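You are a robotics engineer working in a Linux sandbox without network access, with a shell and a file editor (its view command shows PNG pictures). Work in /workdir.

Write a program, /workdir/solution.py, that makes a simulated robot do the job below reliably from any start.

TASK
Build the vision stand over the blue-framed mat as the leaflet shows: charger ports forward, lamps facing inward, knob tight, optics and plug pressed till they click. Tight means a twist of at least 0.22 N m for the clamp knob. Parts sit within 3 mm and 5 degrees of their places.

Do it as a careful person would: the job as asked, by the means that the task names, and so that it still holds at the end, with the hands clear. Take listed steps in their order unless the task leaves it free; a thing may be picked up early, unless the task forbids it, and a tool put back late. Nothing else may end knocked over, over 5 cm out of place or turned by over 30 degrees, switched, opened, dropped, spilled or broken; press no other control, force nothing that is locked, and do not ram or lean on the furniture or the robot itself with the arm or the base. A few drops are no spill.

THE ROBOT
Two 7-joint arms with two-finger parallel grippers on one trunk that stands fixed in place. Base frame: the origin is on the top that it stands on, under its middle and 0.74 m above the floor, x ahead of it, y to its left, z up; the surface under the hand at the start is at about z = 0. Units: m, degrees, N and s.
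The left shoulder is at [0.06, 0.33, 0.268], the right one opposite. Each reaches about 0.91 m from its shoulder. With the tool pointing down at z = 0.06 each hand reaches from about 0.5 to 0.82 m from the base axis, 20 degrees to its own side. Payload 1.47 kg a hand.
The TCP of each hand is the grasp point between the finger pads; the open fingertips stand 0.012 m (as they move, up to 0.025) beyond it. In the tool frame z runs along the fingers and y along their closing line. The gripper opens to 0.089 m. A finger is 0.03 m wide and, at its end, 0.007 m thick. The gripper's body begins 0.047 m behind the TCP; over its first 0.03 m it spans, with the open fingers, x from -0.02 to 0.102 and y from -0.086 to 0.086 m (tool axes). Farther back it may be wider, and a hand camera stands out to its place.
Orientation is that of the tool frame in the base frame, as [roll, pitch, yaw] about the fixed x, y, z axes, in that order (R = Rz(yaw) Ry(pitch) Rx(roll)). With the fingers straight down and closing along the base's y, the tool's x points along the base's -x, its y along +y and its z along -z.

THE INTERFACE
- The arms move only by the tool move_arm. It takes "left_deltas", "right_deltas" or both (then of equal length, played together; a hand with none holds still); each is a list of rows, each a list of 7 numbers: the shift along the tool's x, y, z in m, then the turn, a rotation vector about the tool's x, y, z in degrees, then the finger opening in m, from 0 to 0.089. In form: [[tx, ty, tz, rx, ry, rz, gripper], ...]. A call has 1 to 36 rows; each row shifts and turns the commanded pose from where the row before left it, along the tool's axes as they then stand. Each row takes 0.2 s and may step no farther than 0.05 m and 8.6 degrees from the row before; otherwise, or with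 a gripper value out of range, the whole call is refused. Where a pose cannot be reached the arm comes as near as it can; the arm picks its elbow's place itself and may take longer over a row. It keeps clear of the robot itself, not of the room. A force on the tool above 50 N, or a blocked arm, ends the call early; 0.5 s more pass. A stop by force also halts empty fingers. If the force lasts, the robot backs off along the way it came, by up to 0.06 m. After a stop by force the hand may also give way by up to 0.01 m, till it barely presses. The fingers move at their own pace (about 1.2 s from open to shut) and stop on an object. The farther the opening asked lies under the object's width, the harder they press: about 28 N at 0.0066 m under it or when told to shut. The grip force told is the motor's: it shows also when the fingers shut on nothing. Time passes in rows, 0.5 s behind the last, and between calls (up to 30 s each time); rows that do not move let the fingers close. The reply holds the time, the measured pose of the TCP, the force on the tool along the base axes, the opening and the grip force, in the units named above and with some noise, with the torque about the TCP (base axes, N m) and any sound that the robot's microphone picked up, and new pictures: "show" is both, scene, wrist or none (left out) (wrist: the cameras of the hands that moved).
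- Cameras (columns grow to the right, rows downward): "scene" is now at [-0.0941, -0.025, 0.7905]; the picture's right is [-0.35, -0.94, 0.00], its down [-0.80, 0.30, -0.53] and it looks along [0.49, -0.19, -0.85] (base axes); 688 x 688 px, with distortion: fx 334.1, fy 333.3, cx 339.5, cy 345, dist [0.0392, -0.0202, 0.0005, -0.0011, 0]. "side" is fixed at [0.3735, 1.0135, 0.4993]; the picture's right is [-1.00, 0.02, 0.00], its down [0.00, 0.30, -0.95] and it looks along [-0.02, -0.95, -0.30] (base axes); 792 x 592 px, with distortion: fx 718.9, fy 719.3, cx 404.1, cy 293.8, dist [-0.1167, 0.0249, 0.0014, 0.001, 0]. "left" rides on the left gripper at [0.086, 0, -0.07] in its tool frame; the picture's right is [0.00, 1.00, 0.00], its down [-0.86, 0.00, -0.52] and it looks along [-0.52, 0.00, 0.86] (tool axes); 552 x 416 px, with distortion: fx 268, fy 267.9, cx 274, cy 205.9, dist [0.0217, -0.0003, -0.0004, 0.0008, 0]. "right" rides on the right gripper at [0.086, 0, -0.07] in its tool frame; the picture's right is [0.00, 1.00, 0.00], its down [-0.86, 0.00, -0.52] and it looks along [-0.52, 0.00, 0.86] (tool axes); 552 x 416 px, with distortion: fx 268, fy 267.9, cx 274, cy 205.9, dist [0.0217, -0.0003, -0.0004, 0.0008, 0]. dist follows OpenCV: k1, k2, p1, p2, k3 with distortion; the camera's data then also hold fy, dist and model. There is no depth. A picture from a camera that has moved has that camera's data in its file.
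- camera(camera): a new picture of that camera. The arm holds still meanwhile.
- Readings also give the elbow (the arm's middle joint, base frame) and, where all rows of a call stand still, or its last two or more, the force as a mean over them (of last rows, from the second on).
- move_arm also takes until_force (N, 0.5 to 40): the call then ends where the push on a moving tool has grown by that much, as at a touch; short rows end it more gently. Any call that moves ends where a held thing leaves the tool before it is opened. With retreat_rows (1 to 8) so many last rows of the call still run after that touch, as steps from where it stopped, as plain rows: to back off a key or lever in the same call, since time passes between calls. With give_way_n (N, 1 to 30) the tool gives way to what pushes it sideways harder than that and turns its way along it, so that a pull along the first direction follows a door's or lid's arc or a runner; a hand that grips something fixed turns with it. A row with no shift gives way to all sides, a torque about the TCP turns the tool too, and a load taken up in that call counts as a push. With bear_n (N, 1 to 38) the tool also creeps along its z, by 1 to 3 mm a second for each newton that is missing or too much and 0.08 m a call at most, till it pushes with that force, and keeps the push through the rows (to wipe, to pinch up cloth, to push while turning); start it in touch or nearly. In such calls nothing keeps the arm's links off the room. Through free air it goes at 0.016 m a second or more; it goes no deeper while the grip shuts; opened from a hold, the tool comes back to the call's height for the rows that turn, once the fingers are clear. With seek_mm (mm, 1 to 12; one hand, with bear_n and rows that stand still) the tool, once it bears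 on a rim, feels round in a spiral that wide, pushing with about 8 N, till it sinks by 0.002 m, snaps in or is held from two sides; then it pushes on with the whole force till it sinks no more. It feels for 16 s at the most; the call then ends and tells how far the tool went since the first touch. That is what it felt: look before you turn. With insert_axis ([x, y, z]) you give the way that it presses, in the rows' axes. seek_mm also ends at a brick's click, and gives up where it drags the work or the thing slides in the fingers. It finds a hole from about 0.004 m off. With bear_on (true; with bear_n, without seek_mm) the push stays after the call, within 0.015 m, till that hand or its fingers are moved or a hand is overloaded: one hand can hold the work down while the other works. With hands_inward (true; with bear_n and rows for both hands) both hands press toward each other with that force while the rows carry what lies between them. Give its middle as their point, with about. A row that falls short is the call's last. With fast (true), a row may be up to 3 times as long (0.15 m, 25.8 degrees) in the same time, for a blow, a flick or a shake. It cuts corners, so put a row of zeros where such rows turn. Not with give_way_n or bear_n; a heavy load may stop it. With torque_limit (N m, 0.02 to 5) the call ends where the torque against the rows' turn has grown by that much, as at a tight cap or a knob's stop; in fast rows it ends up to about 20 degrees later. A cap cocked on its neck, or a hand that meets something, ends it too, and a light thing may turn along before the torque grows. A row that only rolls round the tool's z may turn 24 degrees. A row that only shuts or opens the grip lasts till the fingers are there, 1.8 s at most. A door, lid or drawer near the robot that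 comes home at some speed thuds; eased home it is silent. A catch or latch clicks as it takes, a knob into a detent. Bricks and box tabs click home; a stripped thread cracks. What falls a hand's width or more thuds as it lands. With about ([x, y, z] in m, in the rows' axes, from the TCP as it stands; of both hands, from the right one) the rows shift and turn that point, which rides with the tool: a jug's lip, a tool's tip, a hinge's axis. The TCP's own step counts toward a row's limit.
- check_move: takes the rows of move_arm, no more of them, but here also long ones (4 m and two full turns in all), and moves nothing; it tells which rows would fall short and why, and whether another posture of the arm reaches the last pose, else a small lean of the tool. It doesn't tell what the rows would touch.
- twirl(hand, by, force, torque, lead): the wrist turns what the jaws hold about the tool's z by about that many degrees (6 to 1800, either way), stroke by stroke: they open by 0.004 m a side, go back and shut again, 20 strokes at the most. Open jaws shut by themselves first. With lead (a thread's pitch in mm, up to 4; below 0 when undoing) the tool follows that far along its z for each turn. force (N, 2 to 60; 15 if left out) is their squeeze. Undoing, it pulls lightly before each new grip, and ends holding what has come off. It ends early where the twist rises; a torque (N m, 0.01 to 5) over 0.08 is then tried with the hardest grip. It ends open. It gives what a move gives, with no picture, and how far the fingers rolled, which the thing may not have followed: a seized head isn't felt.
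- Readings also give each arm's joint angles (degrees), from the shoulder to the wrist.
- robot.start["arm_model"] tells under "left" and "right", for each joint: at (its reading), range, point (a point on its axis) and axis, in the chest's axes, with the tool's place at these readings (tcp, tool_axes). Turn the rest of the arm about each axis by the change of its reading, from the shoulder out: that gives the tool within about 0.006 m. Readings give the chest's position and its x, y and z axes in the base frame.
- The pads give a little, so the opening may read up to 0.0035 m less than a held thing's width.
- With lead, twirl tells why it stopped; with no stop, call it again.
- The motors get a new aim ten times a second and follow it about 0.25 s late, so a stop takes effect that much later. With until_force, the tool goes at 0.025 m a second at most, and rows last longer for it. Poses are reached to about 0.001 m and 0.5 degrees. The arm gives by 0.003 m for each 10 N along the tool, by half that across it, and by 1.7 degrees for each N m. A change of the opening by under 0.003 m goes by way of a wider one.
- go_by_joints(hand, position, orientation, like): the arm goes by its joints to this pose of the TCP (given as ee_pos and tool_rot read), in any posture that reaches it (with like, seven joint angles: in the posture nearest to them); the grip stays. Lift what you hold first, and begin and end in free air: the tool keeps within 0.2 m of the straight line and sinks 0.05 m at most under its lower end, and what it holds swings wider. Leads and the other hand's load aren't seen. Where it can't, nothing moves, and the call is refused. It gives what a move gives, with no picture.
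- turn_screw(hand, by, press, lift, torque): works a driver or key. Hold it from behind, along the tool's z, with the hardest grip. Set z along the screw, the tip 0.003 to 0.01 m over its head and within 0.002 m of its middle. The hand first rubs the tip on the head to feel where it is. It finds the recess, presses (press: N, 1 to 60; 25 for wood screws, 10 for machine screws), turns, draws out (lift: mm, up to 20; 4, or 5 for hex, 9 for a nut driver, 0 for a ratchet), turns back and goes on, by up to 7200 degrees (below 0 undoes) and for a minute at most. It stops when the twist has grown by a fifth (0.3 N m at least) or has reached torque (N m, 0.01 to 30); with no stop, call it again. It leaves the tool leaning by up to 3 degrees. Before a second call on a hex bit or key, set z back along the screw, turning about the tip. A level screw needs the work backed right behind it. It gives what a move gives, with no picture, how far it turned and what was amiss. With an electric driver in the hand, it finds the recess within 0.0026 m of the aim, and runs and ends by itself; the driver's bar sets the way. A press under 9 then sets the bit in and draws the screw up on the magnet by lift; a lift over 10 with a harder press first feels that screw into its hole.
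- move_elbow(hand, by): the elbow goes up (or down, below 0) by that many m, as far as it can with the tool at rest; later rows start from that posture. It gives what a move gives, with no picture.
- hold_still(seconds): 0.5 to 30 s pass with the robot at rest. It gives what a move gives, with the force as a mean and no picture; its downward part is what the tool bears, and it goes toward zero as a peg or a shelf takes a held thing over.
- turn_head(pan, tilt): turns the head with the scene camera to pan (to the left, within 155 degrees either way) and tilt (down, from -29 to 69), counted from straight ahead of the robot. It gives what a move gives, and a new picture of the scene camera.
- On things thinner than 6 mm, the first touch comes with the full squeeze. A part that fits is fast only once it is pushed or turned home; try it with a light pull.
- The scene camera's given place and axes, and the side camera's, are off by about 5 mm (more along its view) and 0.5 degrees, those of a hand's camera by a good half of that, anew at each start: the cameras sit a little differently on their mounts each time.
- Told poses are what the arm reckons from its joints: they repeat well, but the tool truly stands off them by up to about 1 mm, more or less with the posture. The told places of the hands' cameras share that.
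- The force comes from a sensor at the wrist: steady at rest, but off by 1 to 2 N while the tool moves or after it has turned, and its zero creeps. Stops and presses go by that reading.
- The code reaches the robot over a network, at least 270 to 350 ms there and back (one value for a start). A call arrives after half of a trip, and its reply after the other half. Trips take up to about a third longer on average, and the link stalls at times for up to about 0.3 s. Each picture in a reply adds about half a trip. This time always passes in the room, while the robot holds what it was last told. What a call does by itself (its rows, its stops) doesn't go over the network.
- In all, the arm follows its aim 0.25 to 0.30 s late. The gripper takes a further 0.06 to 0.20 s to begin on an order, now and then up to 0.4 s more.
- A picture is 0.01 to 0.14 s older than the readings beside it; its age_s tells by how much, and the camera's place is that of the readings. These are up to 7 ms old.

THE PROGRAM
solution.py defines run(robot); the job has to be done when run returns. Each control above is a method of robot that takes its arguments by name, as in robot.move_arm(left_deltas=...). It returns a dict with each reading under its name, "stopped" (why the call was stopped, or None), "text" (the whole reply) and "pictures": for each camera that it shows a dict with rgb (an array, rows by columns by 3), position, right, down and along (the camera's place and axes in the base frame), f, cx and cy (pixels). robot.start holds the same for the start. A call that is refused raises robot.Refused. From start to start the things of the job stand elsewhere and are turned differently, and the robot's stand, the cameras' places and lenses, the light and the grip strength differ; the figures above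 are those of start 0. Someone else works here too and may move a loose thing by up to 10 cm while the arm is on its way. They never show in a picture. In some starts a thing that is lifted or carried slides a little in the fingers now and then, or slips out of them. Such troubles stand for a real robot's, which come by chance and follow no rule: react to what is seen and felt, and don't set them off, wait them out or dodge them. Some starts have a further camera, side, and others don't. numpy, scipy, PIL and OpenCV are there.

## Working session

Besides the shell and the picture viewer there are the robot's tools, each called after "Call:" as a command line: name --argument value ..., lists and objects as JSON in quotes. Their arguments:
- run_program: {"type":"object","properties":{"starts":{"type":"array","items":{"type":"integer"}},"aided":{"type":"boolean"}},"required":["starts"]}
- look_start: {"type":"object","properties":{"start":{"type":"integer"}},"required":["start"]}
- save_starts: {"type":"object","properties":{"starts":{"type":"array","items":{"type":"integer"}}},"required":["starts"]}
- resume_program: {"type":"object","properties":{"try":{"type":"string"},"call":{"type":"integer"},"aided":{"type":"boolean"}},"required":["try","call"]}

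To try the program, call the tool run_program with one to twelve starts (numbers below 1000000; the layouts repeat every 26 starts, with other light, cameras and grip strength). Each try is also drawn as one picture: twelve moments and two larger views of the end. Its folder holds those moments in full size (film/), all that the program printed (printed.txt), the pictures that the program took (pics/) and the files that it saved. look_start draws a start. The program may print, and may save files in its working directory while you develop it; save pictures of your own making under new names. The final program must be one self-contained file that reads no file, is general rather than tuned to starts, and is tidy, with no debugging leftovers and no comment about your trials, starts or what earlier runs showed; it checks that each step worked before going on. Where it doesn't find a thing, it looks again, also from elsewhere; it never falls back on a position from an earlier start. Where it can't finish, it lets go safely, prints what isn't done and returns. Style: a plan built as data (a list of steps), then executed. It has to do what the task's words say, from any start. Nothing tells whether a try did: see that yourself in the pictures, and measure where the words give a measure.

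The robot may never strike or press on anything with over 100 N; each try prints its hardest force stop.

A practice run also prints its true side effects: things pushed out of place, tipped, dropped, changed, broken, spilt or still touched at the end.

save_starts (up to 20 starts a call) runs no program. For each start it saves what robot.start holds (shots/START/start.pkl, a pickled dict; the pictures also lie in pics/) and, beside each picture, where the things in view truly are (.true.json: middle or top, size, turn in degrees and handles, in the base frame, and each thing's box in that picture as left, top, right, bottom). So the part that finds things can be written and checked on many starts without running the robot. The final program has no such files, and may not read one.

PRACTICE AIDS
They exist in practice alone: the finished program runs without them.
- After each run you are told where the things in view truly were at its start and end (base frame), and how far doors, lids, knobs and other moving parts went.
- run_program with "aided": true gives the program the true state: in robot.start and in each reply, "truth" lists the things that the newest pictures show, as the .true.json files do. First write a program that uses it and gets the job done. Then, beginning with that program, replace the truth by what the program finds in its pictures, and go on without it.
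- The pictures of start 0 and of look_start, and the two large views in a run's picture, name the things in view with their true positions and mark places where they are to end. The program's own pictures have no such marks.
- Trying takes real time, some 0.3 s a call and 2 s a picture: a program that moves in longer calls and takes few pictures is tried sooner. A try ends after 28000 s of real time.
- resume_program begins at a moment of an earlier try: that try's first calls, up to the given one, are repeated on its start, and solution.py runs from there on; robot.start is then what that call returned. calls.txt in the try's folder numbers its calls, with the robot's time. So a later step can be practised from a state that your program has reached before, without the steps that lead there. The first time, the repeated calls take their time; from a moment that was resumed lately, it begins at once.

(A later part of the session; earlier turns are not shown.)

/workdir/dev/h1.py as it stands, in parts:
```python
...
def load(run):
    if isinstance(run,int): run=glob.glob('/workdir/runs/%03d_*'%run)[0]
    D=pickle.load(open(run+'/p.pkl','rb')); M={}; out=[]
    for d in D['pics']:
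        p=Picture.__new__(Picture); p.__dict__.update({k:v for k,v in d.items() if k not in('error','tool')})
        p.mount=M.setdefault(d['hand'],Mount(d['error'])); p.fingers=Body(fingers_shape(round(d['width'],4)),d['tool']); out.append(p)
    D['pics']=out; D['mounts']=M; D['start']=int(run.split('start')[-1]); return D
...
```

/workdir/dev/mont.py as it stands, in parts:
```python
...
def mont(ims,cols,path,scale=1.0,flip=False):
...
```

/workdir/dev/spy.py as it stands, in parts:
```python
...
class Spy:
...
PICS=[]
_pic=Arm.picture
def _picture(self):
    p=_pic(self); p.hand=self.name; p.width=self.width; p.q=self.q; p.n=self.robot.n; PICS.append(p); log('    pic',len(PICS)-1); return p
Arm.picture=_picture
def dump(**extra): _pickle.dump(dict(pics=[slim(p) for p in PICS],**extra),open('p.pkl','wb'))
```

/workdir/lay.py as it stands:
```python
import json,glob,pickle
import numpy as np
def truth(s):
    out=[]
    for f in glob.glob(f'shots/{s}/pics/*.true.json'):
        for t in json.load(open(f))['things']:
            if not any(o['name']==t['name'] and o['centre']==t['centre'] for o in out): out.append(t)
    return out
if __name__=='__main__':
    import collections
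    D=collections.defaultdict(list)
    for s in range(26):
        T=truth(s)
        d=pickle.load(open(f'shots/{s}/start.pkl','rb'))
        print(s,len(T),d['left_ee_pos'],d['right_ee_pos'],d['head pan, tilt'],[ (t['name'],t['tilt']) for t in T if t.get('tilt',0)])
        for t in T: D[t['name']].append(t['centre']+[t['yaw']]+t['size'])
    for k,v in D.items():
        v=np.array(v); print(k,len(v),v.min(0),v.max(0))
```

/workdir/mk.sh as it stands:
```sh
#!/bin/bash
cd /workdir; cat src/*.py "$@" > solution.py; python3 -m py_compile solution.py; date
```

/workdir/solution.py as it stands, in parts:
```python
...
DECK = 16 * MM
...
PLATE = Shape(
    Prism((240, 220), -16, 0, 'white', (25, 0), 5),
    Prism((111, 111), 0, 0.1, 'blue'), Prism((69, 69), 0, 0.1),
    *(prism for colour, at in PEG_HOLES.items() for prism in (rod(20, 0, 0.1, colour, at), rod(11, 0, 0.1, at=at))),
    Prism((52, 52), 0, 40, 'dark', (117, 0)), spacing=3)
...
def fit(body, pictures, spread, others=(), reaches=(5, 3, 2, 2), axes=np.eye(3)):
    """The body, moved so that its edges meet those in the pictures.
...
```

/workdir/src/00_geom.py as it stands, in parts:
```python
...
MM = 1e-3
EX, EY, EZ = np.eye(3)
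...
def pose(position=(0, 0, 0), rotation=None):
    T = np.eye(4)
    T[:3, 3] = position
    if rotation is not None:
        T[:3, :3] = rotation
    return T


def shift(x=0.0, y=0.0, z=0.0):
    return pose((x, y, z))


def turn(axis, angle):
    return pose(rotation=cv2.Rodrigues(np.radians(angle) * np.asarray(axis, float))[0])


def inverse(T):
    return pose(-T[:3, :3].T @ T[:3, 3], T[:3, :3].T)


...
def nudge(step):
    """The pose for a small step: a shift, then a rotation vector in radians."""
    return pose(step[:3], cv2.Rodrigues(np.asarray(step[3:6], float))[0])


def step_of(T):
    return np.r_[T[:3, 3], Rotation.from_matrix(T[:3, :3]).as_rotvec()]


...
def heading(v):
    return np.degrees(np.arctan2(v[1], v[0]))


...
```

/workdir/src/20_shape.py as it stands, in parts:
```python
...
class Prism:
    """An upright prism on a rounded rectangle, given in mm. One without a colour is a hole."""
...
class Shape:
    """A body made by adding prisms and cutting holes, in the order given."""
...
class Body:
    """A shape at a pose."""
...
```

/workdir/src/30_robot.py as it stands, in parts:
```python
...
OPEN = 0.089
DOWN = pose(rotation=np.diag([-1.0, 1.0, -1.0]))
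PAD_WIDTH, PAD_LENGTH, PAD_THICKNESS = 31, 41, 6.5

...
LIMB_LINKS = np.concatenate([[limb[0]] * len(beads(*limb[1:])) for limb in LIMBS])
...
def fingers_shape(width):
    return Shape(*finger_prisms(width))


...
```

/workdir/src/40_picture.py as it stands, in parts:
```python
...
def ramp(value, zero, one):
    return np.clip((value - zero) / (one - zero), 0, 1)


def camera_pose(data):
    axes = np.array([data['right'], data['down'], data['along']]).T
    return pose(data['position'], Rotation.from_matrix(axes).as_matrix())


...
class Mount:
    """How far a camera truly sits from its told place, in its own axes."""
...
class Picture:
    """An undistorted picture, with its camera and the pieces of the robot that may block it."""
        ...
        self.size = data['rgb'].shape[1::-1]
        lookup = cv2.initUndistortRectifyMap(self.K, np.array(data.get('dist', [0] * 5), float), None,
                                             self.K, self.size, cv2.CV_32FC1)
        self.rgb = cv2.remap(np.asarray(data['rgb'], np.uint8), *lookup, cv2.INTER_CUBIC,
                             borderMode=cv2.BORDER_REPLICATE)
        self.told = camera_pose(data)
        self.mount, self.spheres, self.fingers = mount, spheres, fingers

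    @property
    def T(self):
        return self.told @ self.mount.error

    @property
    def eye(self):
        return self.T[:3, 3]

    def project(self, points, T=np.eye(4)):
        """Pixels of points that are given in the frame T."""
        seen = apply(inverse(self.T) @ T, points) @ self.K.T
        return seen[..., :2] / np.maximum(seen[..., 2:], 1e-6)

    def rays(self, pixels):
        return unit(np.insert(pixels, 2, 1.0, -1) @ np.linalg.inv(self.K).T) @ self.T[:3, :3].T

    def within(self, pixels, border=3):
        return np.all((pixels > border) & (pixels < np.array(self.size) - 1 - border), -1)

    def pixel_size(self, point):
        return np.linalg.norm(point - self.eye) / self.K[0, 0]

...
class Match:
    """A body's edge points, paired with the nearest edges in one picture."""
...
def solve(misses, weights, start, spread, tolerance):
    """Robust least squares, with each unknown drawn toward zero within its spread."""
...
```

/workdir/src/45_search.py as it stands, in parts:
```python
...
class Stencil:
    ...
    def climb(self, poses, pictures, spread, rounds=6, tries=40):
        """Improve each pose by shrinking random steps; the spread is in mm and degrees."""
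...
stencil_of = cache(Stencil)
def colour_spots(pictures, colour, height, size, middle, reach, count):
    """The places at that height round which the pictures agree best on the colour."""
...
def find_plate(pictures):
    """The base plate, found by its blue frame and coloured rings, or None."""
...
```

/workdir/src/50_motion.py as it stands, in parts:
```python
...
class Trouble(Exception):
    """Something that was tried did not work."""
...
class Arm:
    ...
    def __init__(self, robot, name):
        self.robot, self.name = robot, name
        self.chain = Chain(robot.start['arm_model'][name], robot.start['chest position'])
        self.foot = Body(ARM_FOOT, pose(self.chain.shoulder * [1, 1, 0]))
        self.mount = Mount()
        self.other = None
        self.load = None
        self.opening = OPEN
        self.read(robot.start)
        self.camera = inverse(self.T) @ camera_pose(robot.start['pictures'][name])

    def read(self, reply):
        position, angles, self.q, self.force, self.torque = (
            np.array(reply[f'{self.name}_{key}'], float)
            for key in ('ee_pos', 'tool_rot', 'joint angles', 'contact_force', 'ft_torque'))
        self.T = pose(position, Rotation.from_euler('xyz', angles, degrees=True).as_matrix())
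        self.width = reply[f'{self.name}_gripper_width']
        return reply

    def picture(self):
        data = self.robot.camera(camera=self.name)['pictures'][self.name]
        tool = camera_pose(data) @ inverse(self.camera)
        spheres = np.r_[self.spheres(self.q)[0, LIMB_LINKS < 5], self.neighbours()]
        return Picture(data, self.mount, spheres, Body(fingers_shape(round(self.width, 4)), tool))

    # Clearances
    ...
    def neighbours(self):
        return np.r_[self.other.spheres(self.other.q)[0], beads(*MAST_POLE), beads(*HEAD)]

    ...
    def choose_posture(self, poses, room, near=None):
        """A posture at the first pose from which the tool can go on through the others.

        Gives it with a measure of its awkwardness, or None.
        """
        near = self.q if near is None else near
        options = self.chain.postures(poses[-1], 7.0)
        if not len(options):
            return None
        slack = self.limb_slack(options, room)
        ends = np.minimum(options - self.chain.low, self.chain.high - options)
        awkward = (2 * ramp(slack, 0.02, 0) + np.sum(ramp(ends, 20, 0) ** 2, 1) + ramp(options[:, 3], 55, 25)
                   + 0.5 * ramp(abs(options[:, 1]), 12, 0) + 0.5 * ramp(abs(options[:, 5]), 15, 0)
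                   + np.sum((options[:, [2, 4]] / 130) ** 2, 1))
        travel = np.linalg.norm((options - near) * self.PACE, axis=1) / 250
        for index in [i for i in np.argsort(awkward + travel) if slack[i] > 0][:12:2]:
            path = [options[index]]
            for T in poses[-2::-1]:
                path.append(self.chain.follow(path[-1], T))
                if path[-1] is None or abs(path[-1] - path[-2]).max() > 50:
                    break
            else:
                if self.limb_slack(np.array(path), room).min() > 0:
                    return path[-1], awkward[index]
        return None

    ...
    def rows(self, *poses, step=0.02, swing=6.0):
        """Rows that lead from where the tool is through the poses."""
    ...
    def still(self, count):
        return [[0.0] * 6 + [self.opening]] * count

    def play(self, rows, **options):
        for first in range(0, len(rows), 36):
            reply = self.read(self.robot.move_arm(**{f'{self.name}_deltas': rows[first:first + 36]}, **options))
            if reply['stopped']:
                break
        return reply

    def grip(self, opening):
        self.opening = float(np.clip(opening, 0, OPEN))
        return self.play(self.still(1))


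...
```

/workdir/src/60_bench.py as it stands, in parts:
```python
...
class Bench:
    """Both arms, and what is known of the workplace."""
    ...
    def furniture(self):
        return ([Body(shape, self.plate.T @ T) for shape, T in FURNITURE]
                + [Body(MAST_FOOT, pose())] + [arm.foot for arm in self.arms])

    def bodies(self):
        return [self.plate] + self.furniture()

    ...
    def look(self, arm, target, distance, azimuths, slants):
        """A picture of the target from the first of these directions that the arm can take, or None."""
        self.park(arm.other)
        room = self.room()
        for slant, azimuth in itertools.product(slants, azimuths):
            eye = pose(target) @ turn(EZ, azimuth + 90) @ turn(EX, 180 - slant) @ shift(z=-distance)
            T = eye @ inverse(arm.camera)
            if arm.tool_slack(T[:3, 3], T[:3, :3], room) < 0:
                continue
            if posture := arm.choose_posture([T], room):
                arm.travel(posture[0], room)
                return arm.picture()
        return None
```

View /workdir/start0/pics/000_scene.png

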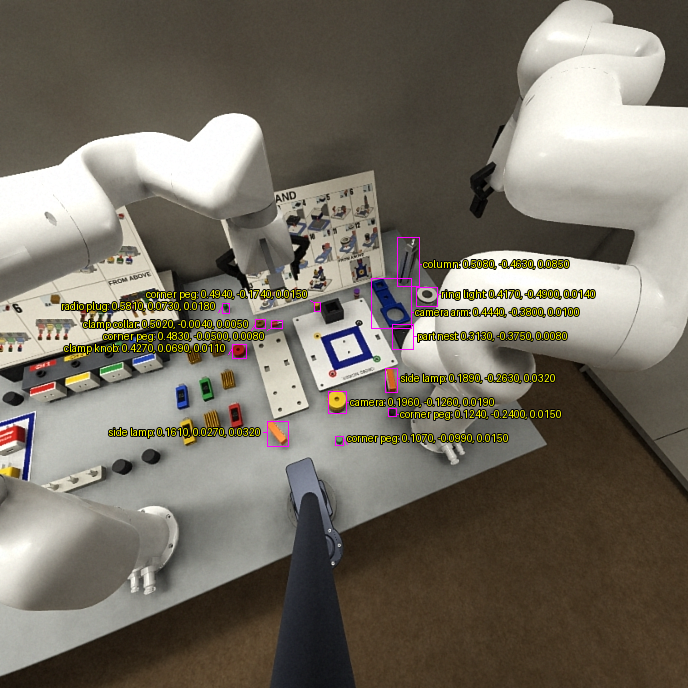

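View /workdir/start0/pics/000_side.png

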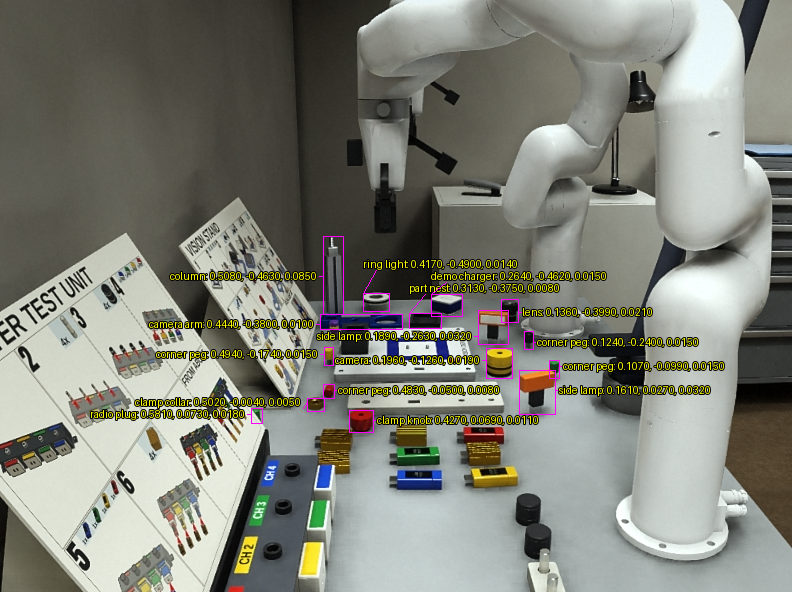

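```bash
cd /workdir && python3 -c "
import lay,json
for t in lay.truth(3): print(t)
"; ls runs runs/*/ | head -80; cat dev/pic0.py dev/mont.py dev/t_fing.py
```

```text
{'name': 'corner peg', 'centre': [0.203, -0.02, 0.015], 'size': [0.016, 0.016, 0.03], 'yaw': 42.0, 'tilt': 0, 'foot_top_z': [0.0, 0.03], 'box': [489, 386, 503, 412]}
{'name': 'corner peg', 'centre': [0.255, 0.075, 0.015], 'size': [0.016, 0.016, 0.03], 'yaw': -43.0, 'tilt': 0, 'foot_top_z': [0.0, 0.03], 'box': [442, 419, 456, 442]}
{'name': 'corner peg', 'centre': [0.139, 0.11, 0.015], 'size': [0.016, 0.016, 0.03], 'yaw': -18.0, 'tilt': 0, 'foot_top_z': [0.0, 0.03], 'box': [550, 438, 568, 469]}
{'name': 'corner peg', 'centre': [0.513, 0.002, 0.015], 'size': [0.016, 0.016, 0.03], 'yaw': 42.0, 'tilt': 0, 'foot_top_z': [0.0, 0.03], 'box': [235, 382, 250, 407]}
{'name': 'side lamp', 'centre': [0.48, 0.189, 0.032], 'size': [0.016, 0.054, 0.064], 'yaw': -17.0, 'tilt': 0, 'foot_top_z': [0.0, 0.064], 'box': [184, 416, 233, 491]}
{'name': 'side lamp', 'centre': [0.206, 0.185, 0.032], 'size': [0.016, 0.054, 0.064], 'yaw': 131.0, 'tilt': 0, 'foot_top_z': [0.0, 0.064], 'box': [468, 433, 523, 508]}
{'name': 'part nest', 'centre': [0.141, -0.171, 0.008], 'size': [0.06, 0.062, 0.016], 'yaw': -40.0, 'tilt': 0, 'foot_top_z': [0.0, 0.016], 'box': [509, 346, 570, 378]}
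{'name': 'demo charger', 'centre': [0.275, -0.293, 0.015], 'size': [0.052, 0.05, 0.03], 'yaw': 53.0, 'tilt': 0, 'foot_top_z': [0.0, 0.03], 'box': [428, 311, 470, 342]}
{'name': 'column', 'centre': [0.504, -0.322, 0.085], 'size': [0.03, 0.03, 0.169], 'yaw': 111.0, 'tilt': 0, 'foot_top_z': [0.0, 0.169], 'box': [299, 224, 322, 328]}
{'name': 'camera arm', 'centre': [0.444, -0.23, 0.01], 'size': [0.066, 0.166, 0.019], 'yaw': -90.0, 'tilt': 0, 'foot_top_z': [0.0, 0.019], 'box': [280, 327, 393, 352]}
{'name': 'clamp collar', 'centre': [0.376, 0.204, 0.005], 'size': [0.026, 0.026, 0.01], 'yaw': 33.0, 'tilt': 0, 'foot_top_z': [0.0, 0.01], 'box': [299, 487, 326, 511]}
{'name': 'clamp knob', 'centre': [0.492, 0.088, 0.011], 'size': [0.034, 0.034, 0.022], 'yaw': -93.0, 'tilt': 0, 'foot_top_z': [0.0, 0.022], 'box': [225, 415, 251, 445]}
{'name': 'ring light', 'centre': [0.024, -0.226, 0.014], 'size': [0.058, 0.058, 0.027], 'yaw': 158.0, 'tilt': 0, 'foot_top_z': [0.0, 0.027], 'box': [597, 332, 626, 362]}
{'name': 'lens', 'centre': [0.581, -0.313, 0.021], 'size': [0.036, 0.036, 0.042], 'yaw': 35.0, 'tilt': 0, 'foot_top_z': [0.0, 0.042], 'box': [262, 298, 276, 318]}
{'name': 'camera', 'centre': [0.128, -0.049, 0.019], 'size': [0.044, 0.044, 0.037], 'yaw': 12.0, 'tilt': 0, 'foot_top_z': [0.0, 0.037], 'box': [538, 369, 576, 411]}
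{'name': 'radio plug', 'centre': [0.227, -0.147, 0.018], 'size': [0.016, 0.016, 0.035], 'yaw': 63.0, 'tilt': 0, 'foot_top_z': [0.0, 0.035], 'box': [472, 346, 484, 372]}
runs:
003_start0
004_start3
005_start3
006_start4
007_start3
008_start20
009_start20
009_start3
009_start5
010_start3
010_start8

runs/003_start0/:
calls.txt
film
film.png
leaf.pkl
pics
printed.txt
solution.py

runs/004_start3/:
calls.txt
film
film.png
p.pkl
pics
printed.txt
solution.py

runs/005_start3/:
calls.txt
film
film.png
pics
printed.txt
solution.py

runs/006_start4/:
calls.txt
film
film.png
p.pkl
pics
printed.txt
solution.py

runs/007_start3/:
calls.txt
film
film.png
p.pkl
pics
printed.txt
solution.py

runs/008_start20/:
calls.txt
film
film.png
p.pkl
pics
printed.txt
solution.py

runs/009_start20/:
calls.txt
film
film.png
log.txt
p.pkl
pics
printed.txt
solution.py

runs/009_start3/:
calls.txt
film
film.png
class Pic:
    def __init__(s,p,T=None):
        s.rgb=p['rgb']; s.f=np.array([p['f'],p['fy']]); s.c=np.array([p['cx'],p['cy']]); s.dist=np.array(p['dist'],float)
        s.T=pose(p['position'],Rotation.from_matrix(np.array([p['right'],p['down'],p['along']]).T).as_matrix()) if T is None else T
    def project(s,P,T=None):
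        c=apply(inverse(s.T if T is None else T),P); x=c[...,0]/c[...,2]; y=c[...,1]/c[...,2]; r=x*x+y*y; k1,k2,p1,p2,k3=s.dist
        g=1+r*(k1+r*(k2+r*k3))
        return np.stack([x*g+2*p1*x*y+p2*(r+2*x*x),y*g+p1*(r+2*y*y)+2*p2*x*y],-1)*s.f+s.c, c[...,2]
    def ortho(s,T,xr,yr,res,grid=10,gam=1.0):
        xs=np.arange(xr[0],xr[1],res); ys=np.arange(yr[1],yr[0],-res)
        Xg,Yg=np.meshgrid(xs,ys); uv,_=s.project(apply(T,np.stack([Xg,Yg,0*Xg],-1)*MM)); uv=uv.astype(np.float32)
        im=cv2.remap(s.rgb,uv[...,0],uv[...,1],cv2.INTER_CUBIC)
        im=(255*(im/255.)**gam).astype(np.uint8)
        if grid:
            ov=im.copy()
            for x in np.arange(np.ceil(xr[0]/grid)*grid,xr[1],grid):
                u=int(round((x-xr[0])/res)); cv2.line(ov,(u,0),(u,9999),(0,255,255),1)
            for y in np.arange(np.ceil(yr[0]/grid)*grid,yr[1],grid):
                v=int(round((yr[1]-y)/res)); cv2.line(ov,(0,v),(9999,v),(0,255,255),1)
            im=cv2.addWeighted(im,0.75,ov,0.25,0)
            for x in np.arange(np.ceil(xr[0]/grid)*grid,xr[1],grid): cv2.putText(im,'%g'%x,(int((x-xr[0])/res)+1,10),0,0.35,(255,255,0))
            for y in np.arange(np.ceil(yr[0]/grid)*grid,yr[1],grid): cv2.putText(im,'%g'%y,(0,int((yr[1]-y)/res)-1),0,0.35,(255,255,0))
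        return im
import sys,numpy as np,cv2
def mont(ims,cols,path,scale=1.0,flip=False):
    ims=[cv2.resize(np.ascontiguousarray(i[::-1,::-1] if flip else i),None,fx=scale,fy=scale,interpolation=cv2.INTER_CUBIC if scale>1 else cv2.INTER_AREA) for i in ims]
    h=max(i.shape[0] for i in ims); w=max(i.shape[1] for i in ims)
    rows=(len(ims)+cols-1)//cols
    W=np.zeros((rows*h,cols*w,3),np.uint8)
    for k,i in enumerate(ims):
        if i.ndim==2: i=np.dstack([i]*3)
        W[(k//cols)*h:(k//cols)*h+i.shape[0],(k%cols)*w:(k%cols)*w+i.shape[1]]=i
    cv2.imwrite(path,W[:,:,::-1])
exec(open('dev/h1.py').read())
def pads(w,PW=31,PT=6.5,dz=0): 
    tip=tip_reach(w)/MM+dz
    return Shape(*[Prism((PW,PT),tip-41,tip,'dark',(0,s*(w/MM/2+PT/2))) for s in (1,-1)],*finger_prisms(w)[2:4])
ims=[]
for s in (3,5,20,1,2):
    d=pickle.load(open(f'shots/{s}/start.pkl','rb'))
    for h in ('left','right'):
        T=pose(d[h+'_ee_pos'],Rotation.from_euler('xyz',d[h+'_tool_rot'],degrees=True).as_matrix())
        p=Picture(d['pictures'][h],Mount()); b=Body(pads(d[h+'_gripper_width']),T)
        f=fit(b,[p],(5,5,5,0,0,0),reaches=(16,10,6,3,2,2))
        print(s,h,(inverse(T)@p.told)[:3,3]*1e3,'mount from fingers',-p.told[:3,:3].T@(f.T-T)[:3,3]*1e3,round(edge_support(f,[p]),2))
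        if s in(3,20) and h=='right': ims+=[crop(p,[f],450,0.022,0.5,apply(T,(0,y,0))) for y in (0.048,-0.048)]
mont(ims,4,'pics/a.png')
```

```bash
cd /workdir && ls -la pics | head -50; ls runs/003_start0/pics; python3 -c "
import json;print(json.load(open('shots/3/pics/000_scene.true.json')).keys())"; cat runs/010_start3/log.txt | head -30
```

```text
total 2332
drwxr-xr-x 2 agent agent    4096 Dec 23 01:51 .
drwxr-xr-x 9 agent agent    4096 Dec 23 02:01 ..
-rw-r--r-- 1 agent agent  781977 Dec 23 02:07 a.png
-rw-r--r-- 1 agent agent 1593452 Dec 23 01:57 b.png
000_left.json
000_left.png
000_right.json
000_right.png
000_scene.json
000_scene.png
000_side.json
000_side.png
003_left.json
003_left.png
006_left.json
006_left.png
008_left.json
008_left.png
010_left.json
010_left.png
013_left.json
013_left.png
015_left.json
015_left.png
017_left.json
017_left.png
020_left.json
020_left.png
023_left.json
023_left.png
025_left.json
025_left.png
dict_keys(['time_s', 'things'])
  #1 go_by_joints r  t 4.5 p [ -75.2 -623.6  348.4] F [ 0.3 -0.1 -0.2] M [0.02 0.07 0.  ] w 88.9 0.1  dq2 q[-113  -30   -1  125   -1   85  144]
  #2 go_by_joints l  t 10.3 p [352.7 -47.  117.9] F [ 0.6 -0.6  0.3] M [ 0.04  0.12 -0.01] w 88.9 0.0  dq2 q[ 22  12  31 124  -8  47  94]
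  #3 camera l 
    pic 0
  #4 hold_still r {'seconds': 0.5} t 12.2 p [ -75.2 -623.6  348.3] F [ 0.2 -0.4 -0.3] M [0.06 0.05 0.  ] w 88.9 0.0 
  #5 go_by_joints l  t 14.3 p [339.1 -54.4  91.9] F [ 0.6 -0.5  0.2] M [ 0.05  0.09 -0.01] w 88.9 0.1  dq0 q[ 47  12   7 126  -2  42 137]
  #6 camera l 
    pic 1
  #7 hold_still r {'seconds': 0.5} t 16.2 p [ -75.2 -623.6  348.4] F [ 0.3 -0.2 -0.2] M [0.04 0.06 0.  ] w 88.9 0.0 
  #8 go_by_joints l  t 18.2 p [326.4 -25.8  60.5] F [ 0.1 -0.7 -0.3] M [ 0.08  0.04 -0.02] w 88.9 0.0  dq2 q[ 85  18 -32 127  13  46 148]
  #9 go_by_joints l  t 20.1 p [328.4 -42.3 117.8] F [ 0.3 -0.3  0. ] M [0.03 0.06 0.  ] w 88.9 0.0  dq0 q[126  24 -75 127  30  51 158]
  #10 camera l 
    pic 2
  #11 hold_still r {'seconds': 0.5} t 21.9 p [ -75.2 -623.6  348.3] F [ 0.1 -0.7 -0.7] M [0.12 0.03 0.  ] w 88.9 0.0 
  #12 go_by_joints l  t 29.3 p [298.2  -0.1 202.9] F [-0.4 -0.1  0.1] M [ 0.04 -0.07  0.  ] w 88.9 0.0  dq1 q[ 126  -27  -66  131  -27   64 -158]
  #13 camera l 
    pic 3
  #14 hold_still r {'seconds': 0.5} t 31.2 p [ -75.2 -623.6  348.3] F [ 0.3 -0.6 -0.2] M [0.11 0.06 0.  ] w 88.9 0.0 
  #15 go_by_joints l  t 33.4 p [305.2  -9.6 101.7] F [-0.1  0.3  0.2] M [-0.01 -0.03  0.01] w 88.9 0.1  dq2 q[ 121  -14  -76  154  -56   11 -138]
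  #16 camera l 
    pic 4
  #17 hold_still r {'seconds': 0.5} t 35.2 p [ -75.2 -623.5  348.3] F [ 0.5 -0.3 -0.1] M [0.06 0.09 0.  ] w 88.9 0.0 
  #18 go_by_joints l  t 39.3 p [450.9  38.1 165.5] F [ 0.6 -0.5  0.2] M [0.02 0.11 0.03] w 88.9 0.2  dq1 q[110  16 -68 123 -11  48   9]
  #19 go_by_joints l  t 43.2 p [350.2 -72.5 116.8] F [ 0.4  0.2 -0.1] M [-0.03  0.06  0.02] w 88.9 0.1  dq3 q[100  47 -62  93  34  87 156]
  #20 camera l 
    pic 5
  #21 hold_still r {'seconds': 0.5} t 45.0 p [ -75.2 -623.6  348.3] F [ 0.4  0.1 -0.2] M [0.01 0.08 0.  ] w 88.9 0.0 
  #22 go_by_joints l  t 51.9 p [297.3 -49.7 110.1] F [-0.1  0.   0.2] M [ 0.   -0.01  0.01] w 88.9 0.1  dq5 q[ 143   11  -81  140   -1   30 -126]
  #23 camera l 
    pic 6
```

```bash
cd /workdir && cat > dev/t_leaf.py <<'E'
exec(open('dev/h1.py').read())
import json
L=pickle.load(open('runs/003_start0/leaf.pkl','rb')); print(type(L),len(L))
ims=[cv2.imread(f)[:,:,::-1] for f in sorted(glob.glob('runs/003_start0/pics/0*_left.png'))[1:]]
mont(ims[:10],3,'pics/a.png',1.1,True)
E
python3 dev/t_leaf.py
```

```text
<class 'list'> 10
```

View /workdir/pics/a.png

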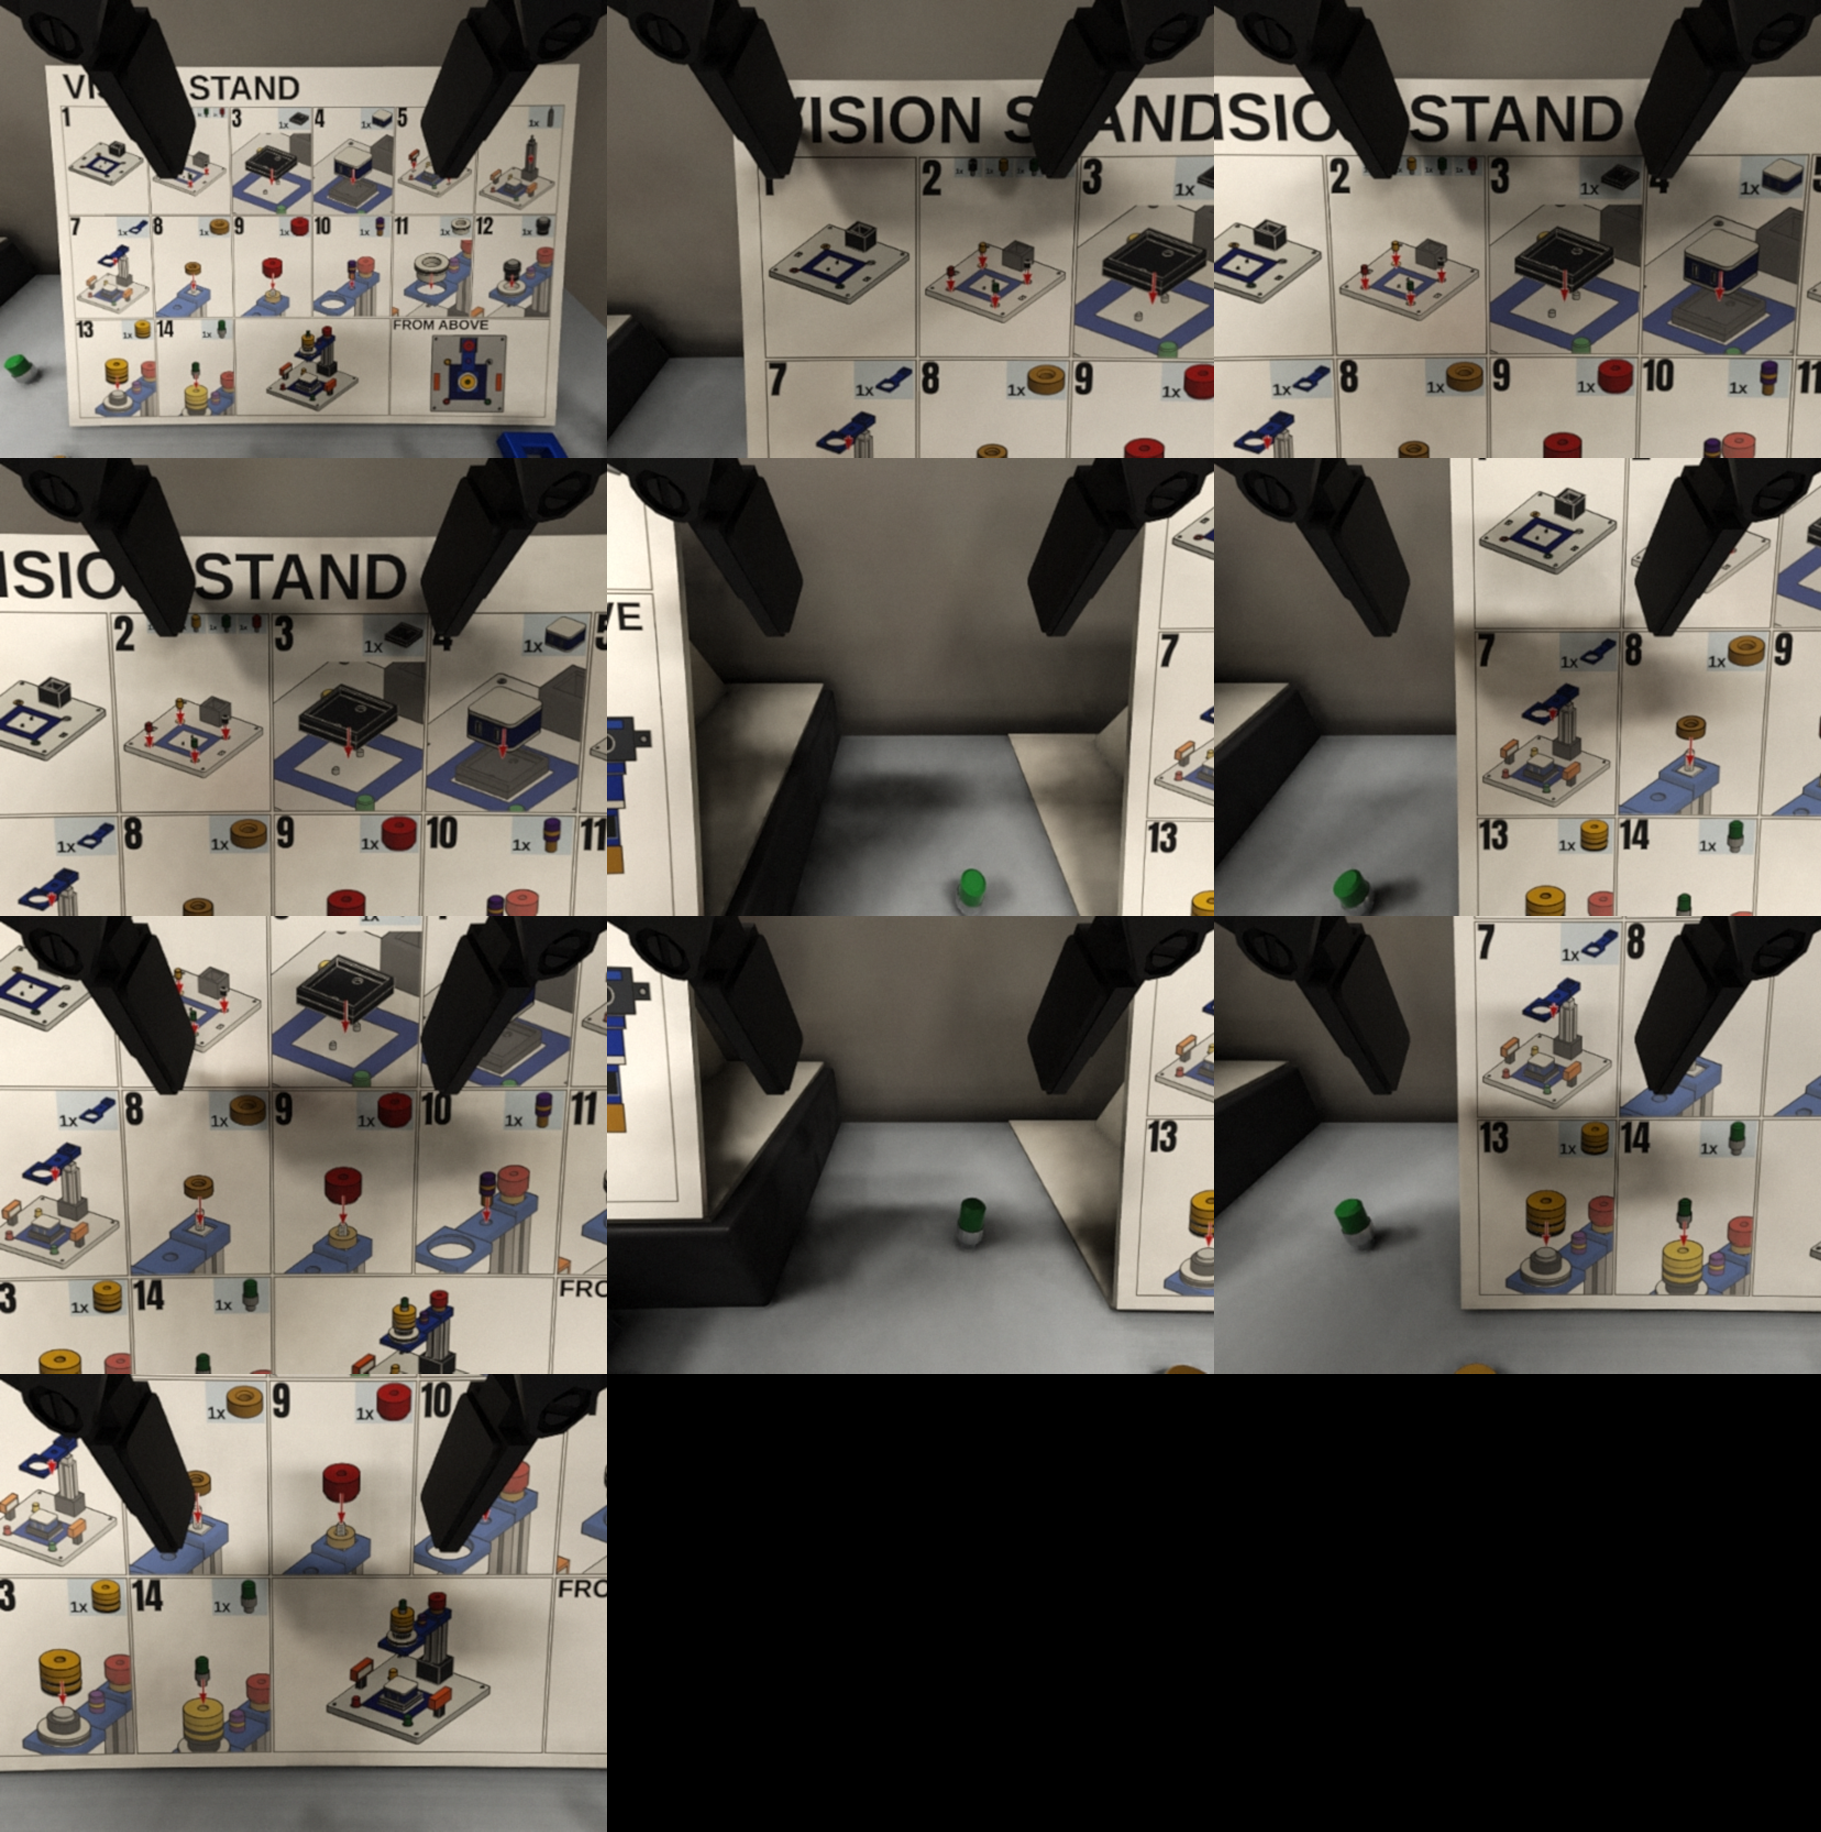

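```bash
cd /workdir && python3 - <<'E'
import re
p='src/50_motion.py'; s=open(p).read()
s=s.replace("""        self.opening = OPEN
        self.read(robot.start)
        self.camera = inverse(self.T) @ camera_pose(robot.start['pictures'][name])
""","""        self.opening = OPEN
        self.reckoning = pose()
        self.read(robot.start)
""")
s=s.replace("""        self.T = pose(position, Rotation.from_euler('xyz', angles, degrees=True).as_matrix())
        self.width""","""        self.told = pose(position, Rotation.from_euler('xyz', angles, degrees=True).as_matrix())
        self.width""")
s=s.replace("""    def picture(self):
        data = self.robot.camera(camera=self.name)['pictures'][self.name]
        tool = camera_pose(data) @ inverse(self.camera)
        spheres = np.r_[self.spheres(self.q)[0, LIMB_LINKS < 5], self.neighbours()]
        return Picture(data, self.mount, spheres, Body(fingers_shape(round(self.width, 4)), tool))
""","""    @property
    def T(self):
        \"\"\"The tool's pose, in agreement with the place told for its camera in the last picture.\"\"\"
        return self.told @ self.reckoning

    def picture(self, *poses):
        \"\"\"Go straight through the poses, if any, and take a picture at rest.\"\"\"
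        if poses:
            self.glide(*poses)
        data = self.play(self.still(1), show='wrist')['pictures'][self.name]
        self.reckoning = inverse(self.told) @ camera_pose(data) @ inverse(HAND_CAMERA)
        spheres = np.r_[self.spheres(self.q)[0, LIMB_LINKS < 5], self.neighbours()]
        return Picture(data, self.mount, spheres, Body(fingers_shape(round(self.width, 3)), self.T))
""")
s=s.replace("""    def grip(self, opening):""","""    def glide(self, *poses, **pace):
        reply = self.play(self.rows(*poses, **pace))
        if reply['stopped'] or 'out of reach' in reply['text']:
            raise Trouble(f'the {self.name} arm fell short: {reply["stopped"] or "out of reach"}')

    def grip(self, opening):""")
s=s.replace("""                   + np.sum((options[:, [2, 4]] / 130) ** 2, 1))""","""                   + 2 * ramp(options[:, 3], 155, 172) + 2 * ramp(options[:, 1], -55, -90)
                   + np.sum((options[:, [2, 4]] / 130) ** 2, 1))""")
open(p,'w').write(s)
p='src/30_robot.py'; s=open(p).read()
s=s.replace("PAD_WIDTH, PAD_LENGTH, PAD_THICKNESS = 31, 41, 6.5","""HAND_CAMERA = shift(0.086, 0, -0.0695) @ turn(EY, -31.16) @ turn(EZ, 90)
PAD_WIDTH, PAD_LENGTH, PAD_THICKNESS = 30.5, 41, 7""")
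open(p,'w').write(s)
p='src/60_bench.py'; s=open(p).read()
s=s.replace("inverse(arm.camera)","inverse(HAND_CAMERA)")
s=s.replace("return [self.plate] + self.furniture()","return [self.plate] + self.furniture() + self.parts")
s=s.rstrip()+'''

    def calibrate(self, arm, pictures):
        """Find how the arm's camera sits on its mount, and where the plate is, from views all round it."""
        matches = []
        for picture in pictures:
            poses, _ = stencil_of(PLATE).climb(self.plate.T[None], [picture], (6, 6, 0, 0, 0, 1.5))
            alone = fit(Body(PLATE, poses[0]), [picture], (9, 9, 9, 2, 2, 2), reaches=(6, 4, 2, 2))
            matches.append(Match(alone, picture, 2))
        level = shift(*self.plate.T[:2, 3], DECK) @ turn(EZ, heading(self.plate.T[:, 0]))

        def misses(x):
            arm.mount.error = nudge(x[:6])
            return np.concatenate([match.misses(level @ nudge(x[6:])) for match in matches])

        x, weights = np.zeros(12), np.concatenate([match.weights for match in matches]) / 20
        for tolerance in (20, 5, 1, 1):
            x = solve(misses, weights, x, [4 * MM] * 3 + [0.01] * 3 + [0.1, 0.1, 0.5 * MM, 1e-3, 1e-3, 0.1], tolerance)
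        self.plate = Body(PLATE, level @ nudge(x[6:]))
        return np.median(abs(misses(x)))


'''
open(p,'w').write(s)
p='dev/spy.py'; s=open(p).read()
s=s.replace("def _picture(self):\n    p=_pic(self);","def _picture(self,*a,**k):\n    p=_pic(self,*a,**k);")
open(p,'w').write(s)
E
cat > dev/e9.py <<'E'
def run(robot):
    robot=Spy(robot); B=Bench(robot)
    B.plate=find_plate([Picture(robot.start['pictures'][c],Mount()) for c in ('scene','left','right')])
    TR=[]
    def note():
        for t in robot.truth:
            if not any(o['name']==t['name'] and np.linalg.norm(np.subtract(o['centre'],t['centre']))<0.005 for o in TR):
                TR.append(t); sz=np.array(t['size'])*1e3
                B.parts.append(Body(Shape(Prism(sz[:2],-sz[2]/2,sz[2]/2,'any'),spacing=5),pose(t['centre'])@turn(EZ,t['yaw'])))
    note(); plates={}
    try:
      for arm in B.arms[::-1]:
        c=B.plate.T[:3,3]; a=heading(c-arm.chain.shoulder); ps=[]
        for da,sl in ((-80,25),(0,45),(80,25),(170,15)):
            try:
                p=B.look(arm,c,0.3,a+da+np.array([0,-20,20]),[sl,sl+15])
                if p: p.tag='cal'; ps.append(p); note()
            except Trouble as e: print(e)
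        r=B.calibrate(arm,ps); plates[arm.name]=B.plate.T
        print(arm.name,len(ps),round(r,2),step_of(arm.mount.error)*1e3,B.plate.T[:3,3]*1e3)
      sp=colour_spots(PICS,'purple',0.025,0.014,(0.3,-0.1),0.5,1); print('purple',sp)
      robot.truth=[dict(name='pin',centre=[*sp[0][:2],0.018],size=[.016,.016,.036],yaw=0)]; note()
      todo=[t for t in TR if t['name']!='corner peg']+[t for t in TR if t['name']=='corner peg'][:1]
      for t in sorted(todo,key=lambda t:-t['centre'][1]):
        c=np.array(t['centre']); d=[np.linalg.norm((c-a.chain.shoulder)[:2]) for a in B.arms]
        arm=B.arms[0] if 0.25<d[0]<0.58 or d[1]<0.25 else B.arms[1]
        a=heading(c-arm.chain.shoulder); dist=0.105+0.4*max(t['size'])
        views=[(c,dist,-70,[80,70,60,50]),(c,dist,0,[20,35]),(c,dist,90,[60,50,40])]
        if t['name']=='column': views+=[(c+[0,0,.06],0.11,40,[80,65])]
        if t['name']=='demo charger': views=[(c,dist,t['yaw']-a+k*90,[65,55,45]) for k in range(4)]+views[1:2]
        for cc,dd,da,sl in views:
            try:
                p=B.look(arm,cc,dd,a+da+np.array([0,-20,20,-40,40]),sl)
                if p: p.tag=t['name']; p.extra=t; note()
            except Trouble as e: print(e)
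    finally:
        dump(plate=B.plate.T,plates=plates,truth=TR); print(_time.time()-robot.t0,robot.inside,_time.strftime('%X'))
E
./mk.sh dev/spy.py dev/e9.py; python3 - <<'E'
import os; os.chdir('/workdir')
exec(open('dev/h1.py').read())
print(HAND_CAMERA.round(4).tolist())
E
```

```text
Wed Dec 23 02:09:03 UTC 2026
[[0.0, -0.8557, -0.5174, 0.086], [1.0, 0.0, 0.0, 0.0], [0.0, -0.5174, 0.8557, -0.0695], [0.0, 0.0, 0.0, 1.0]]
```

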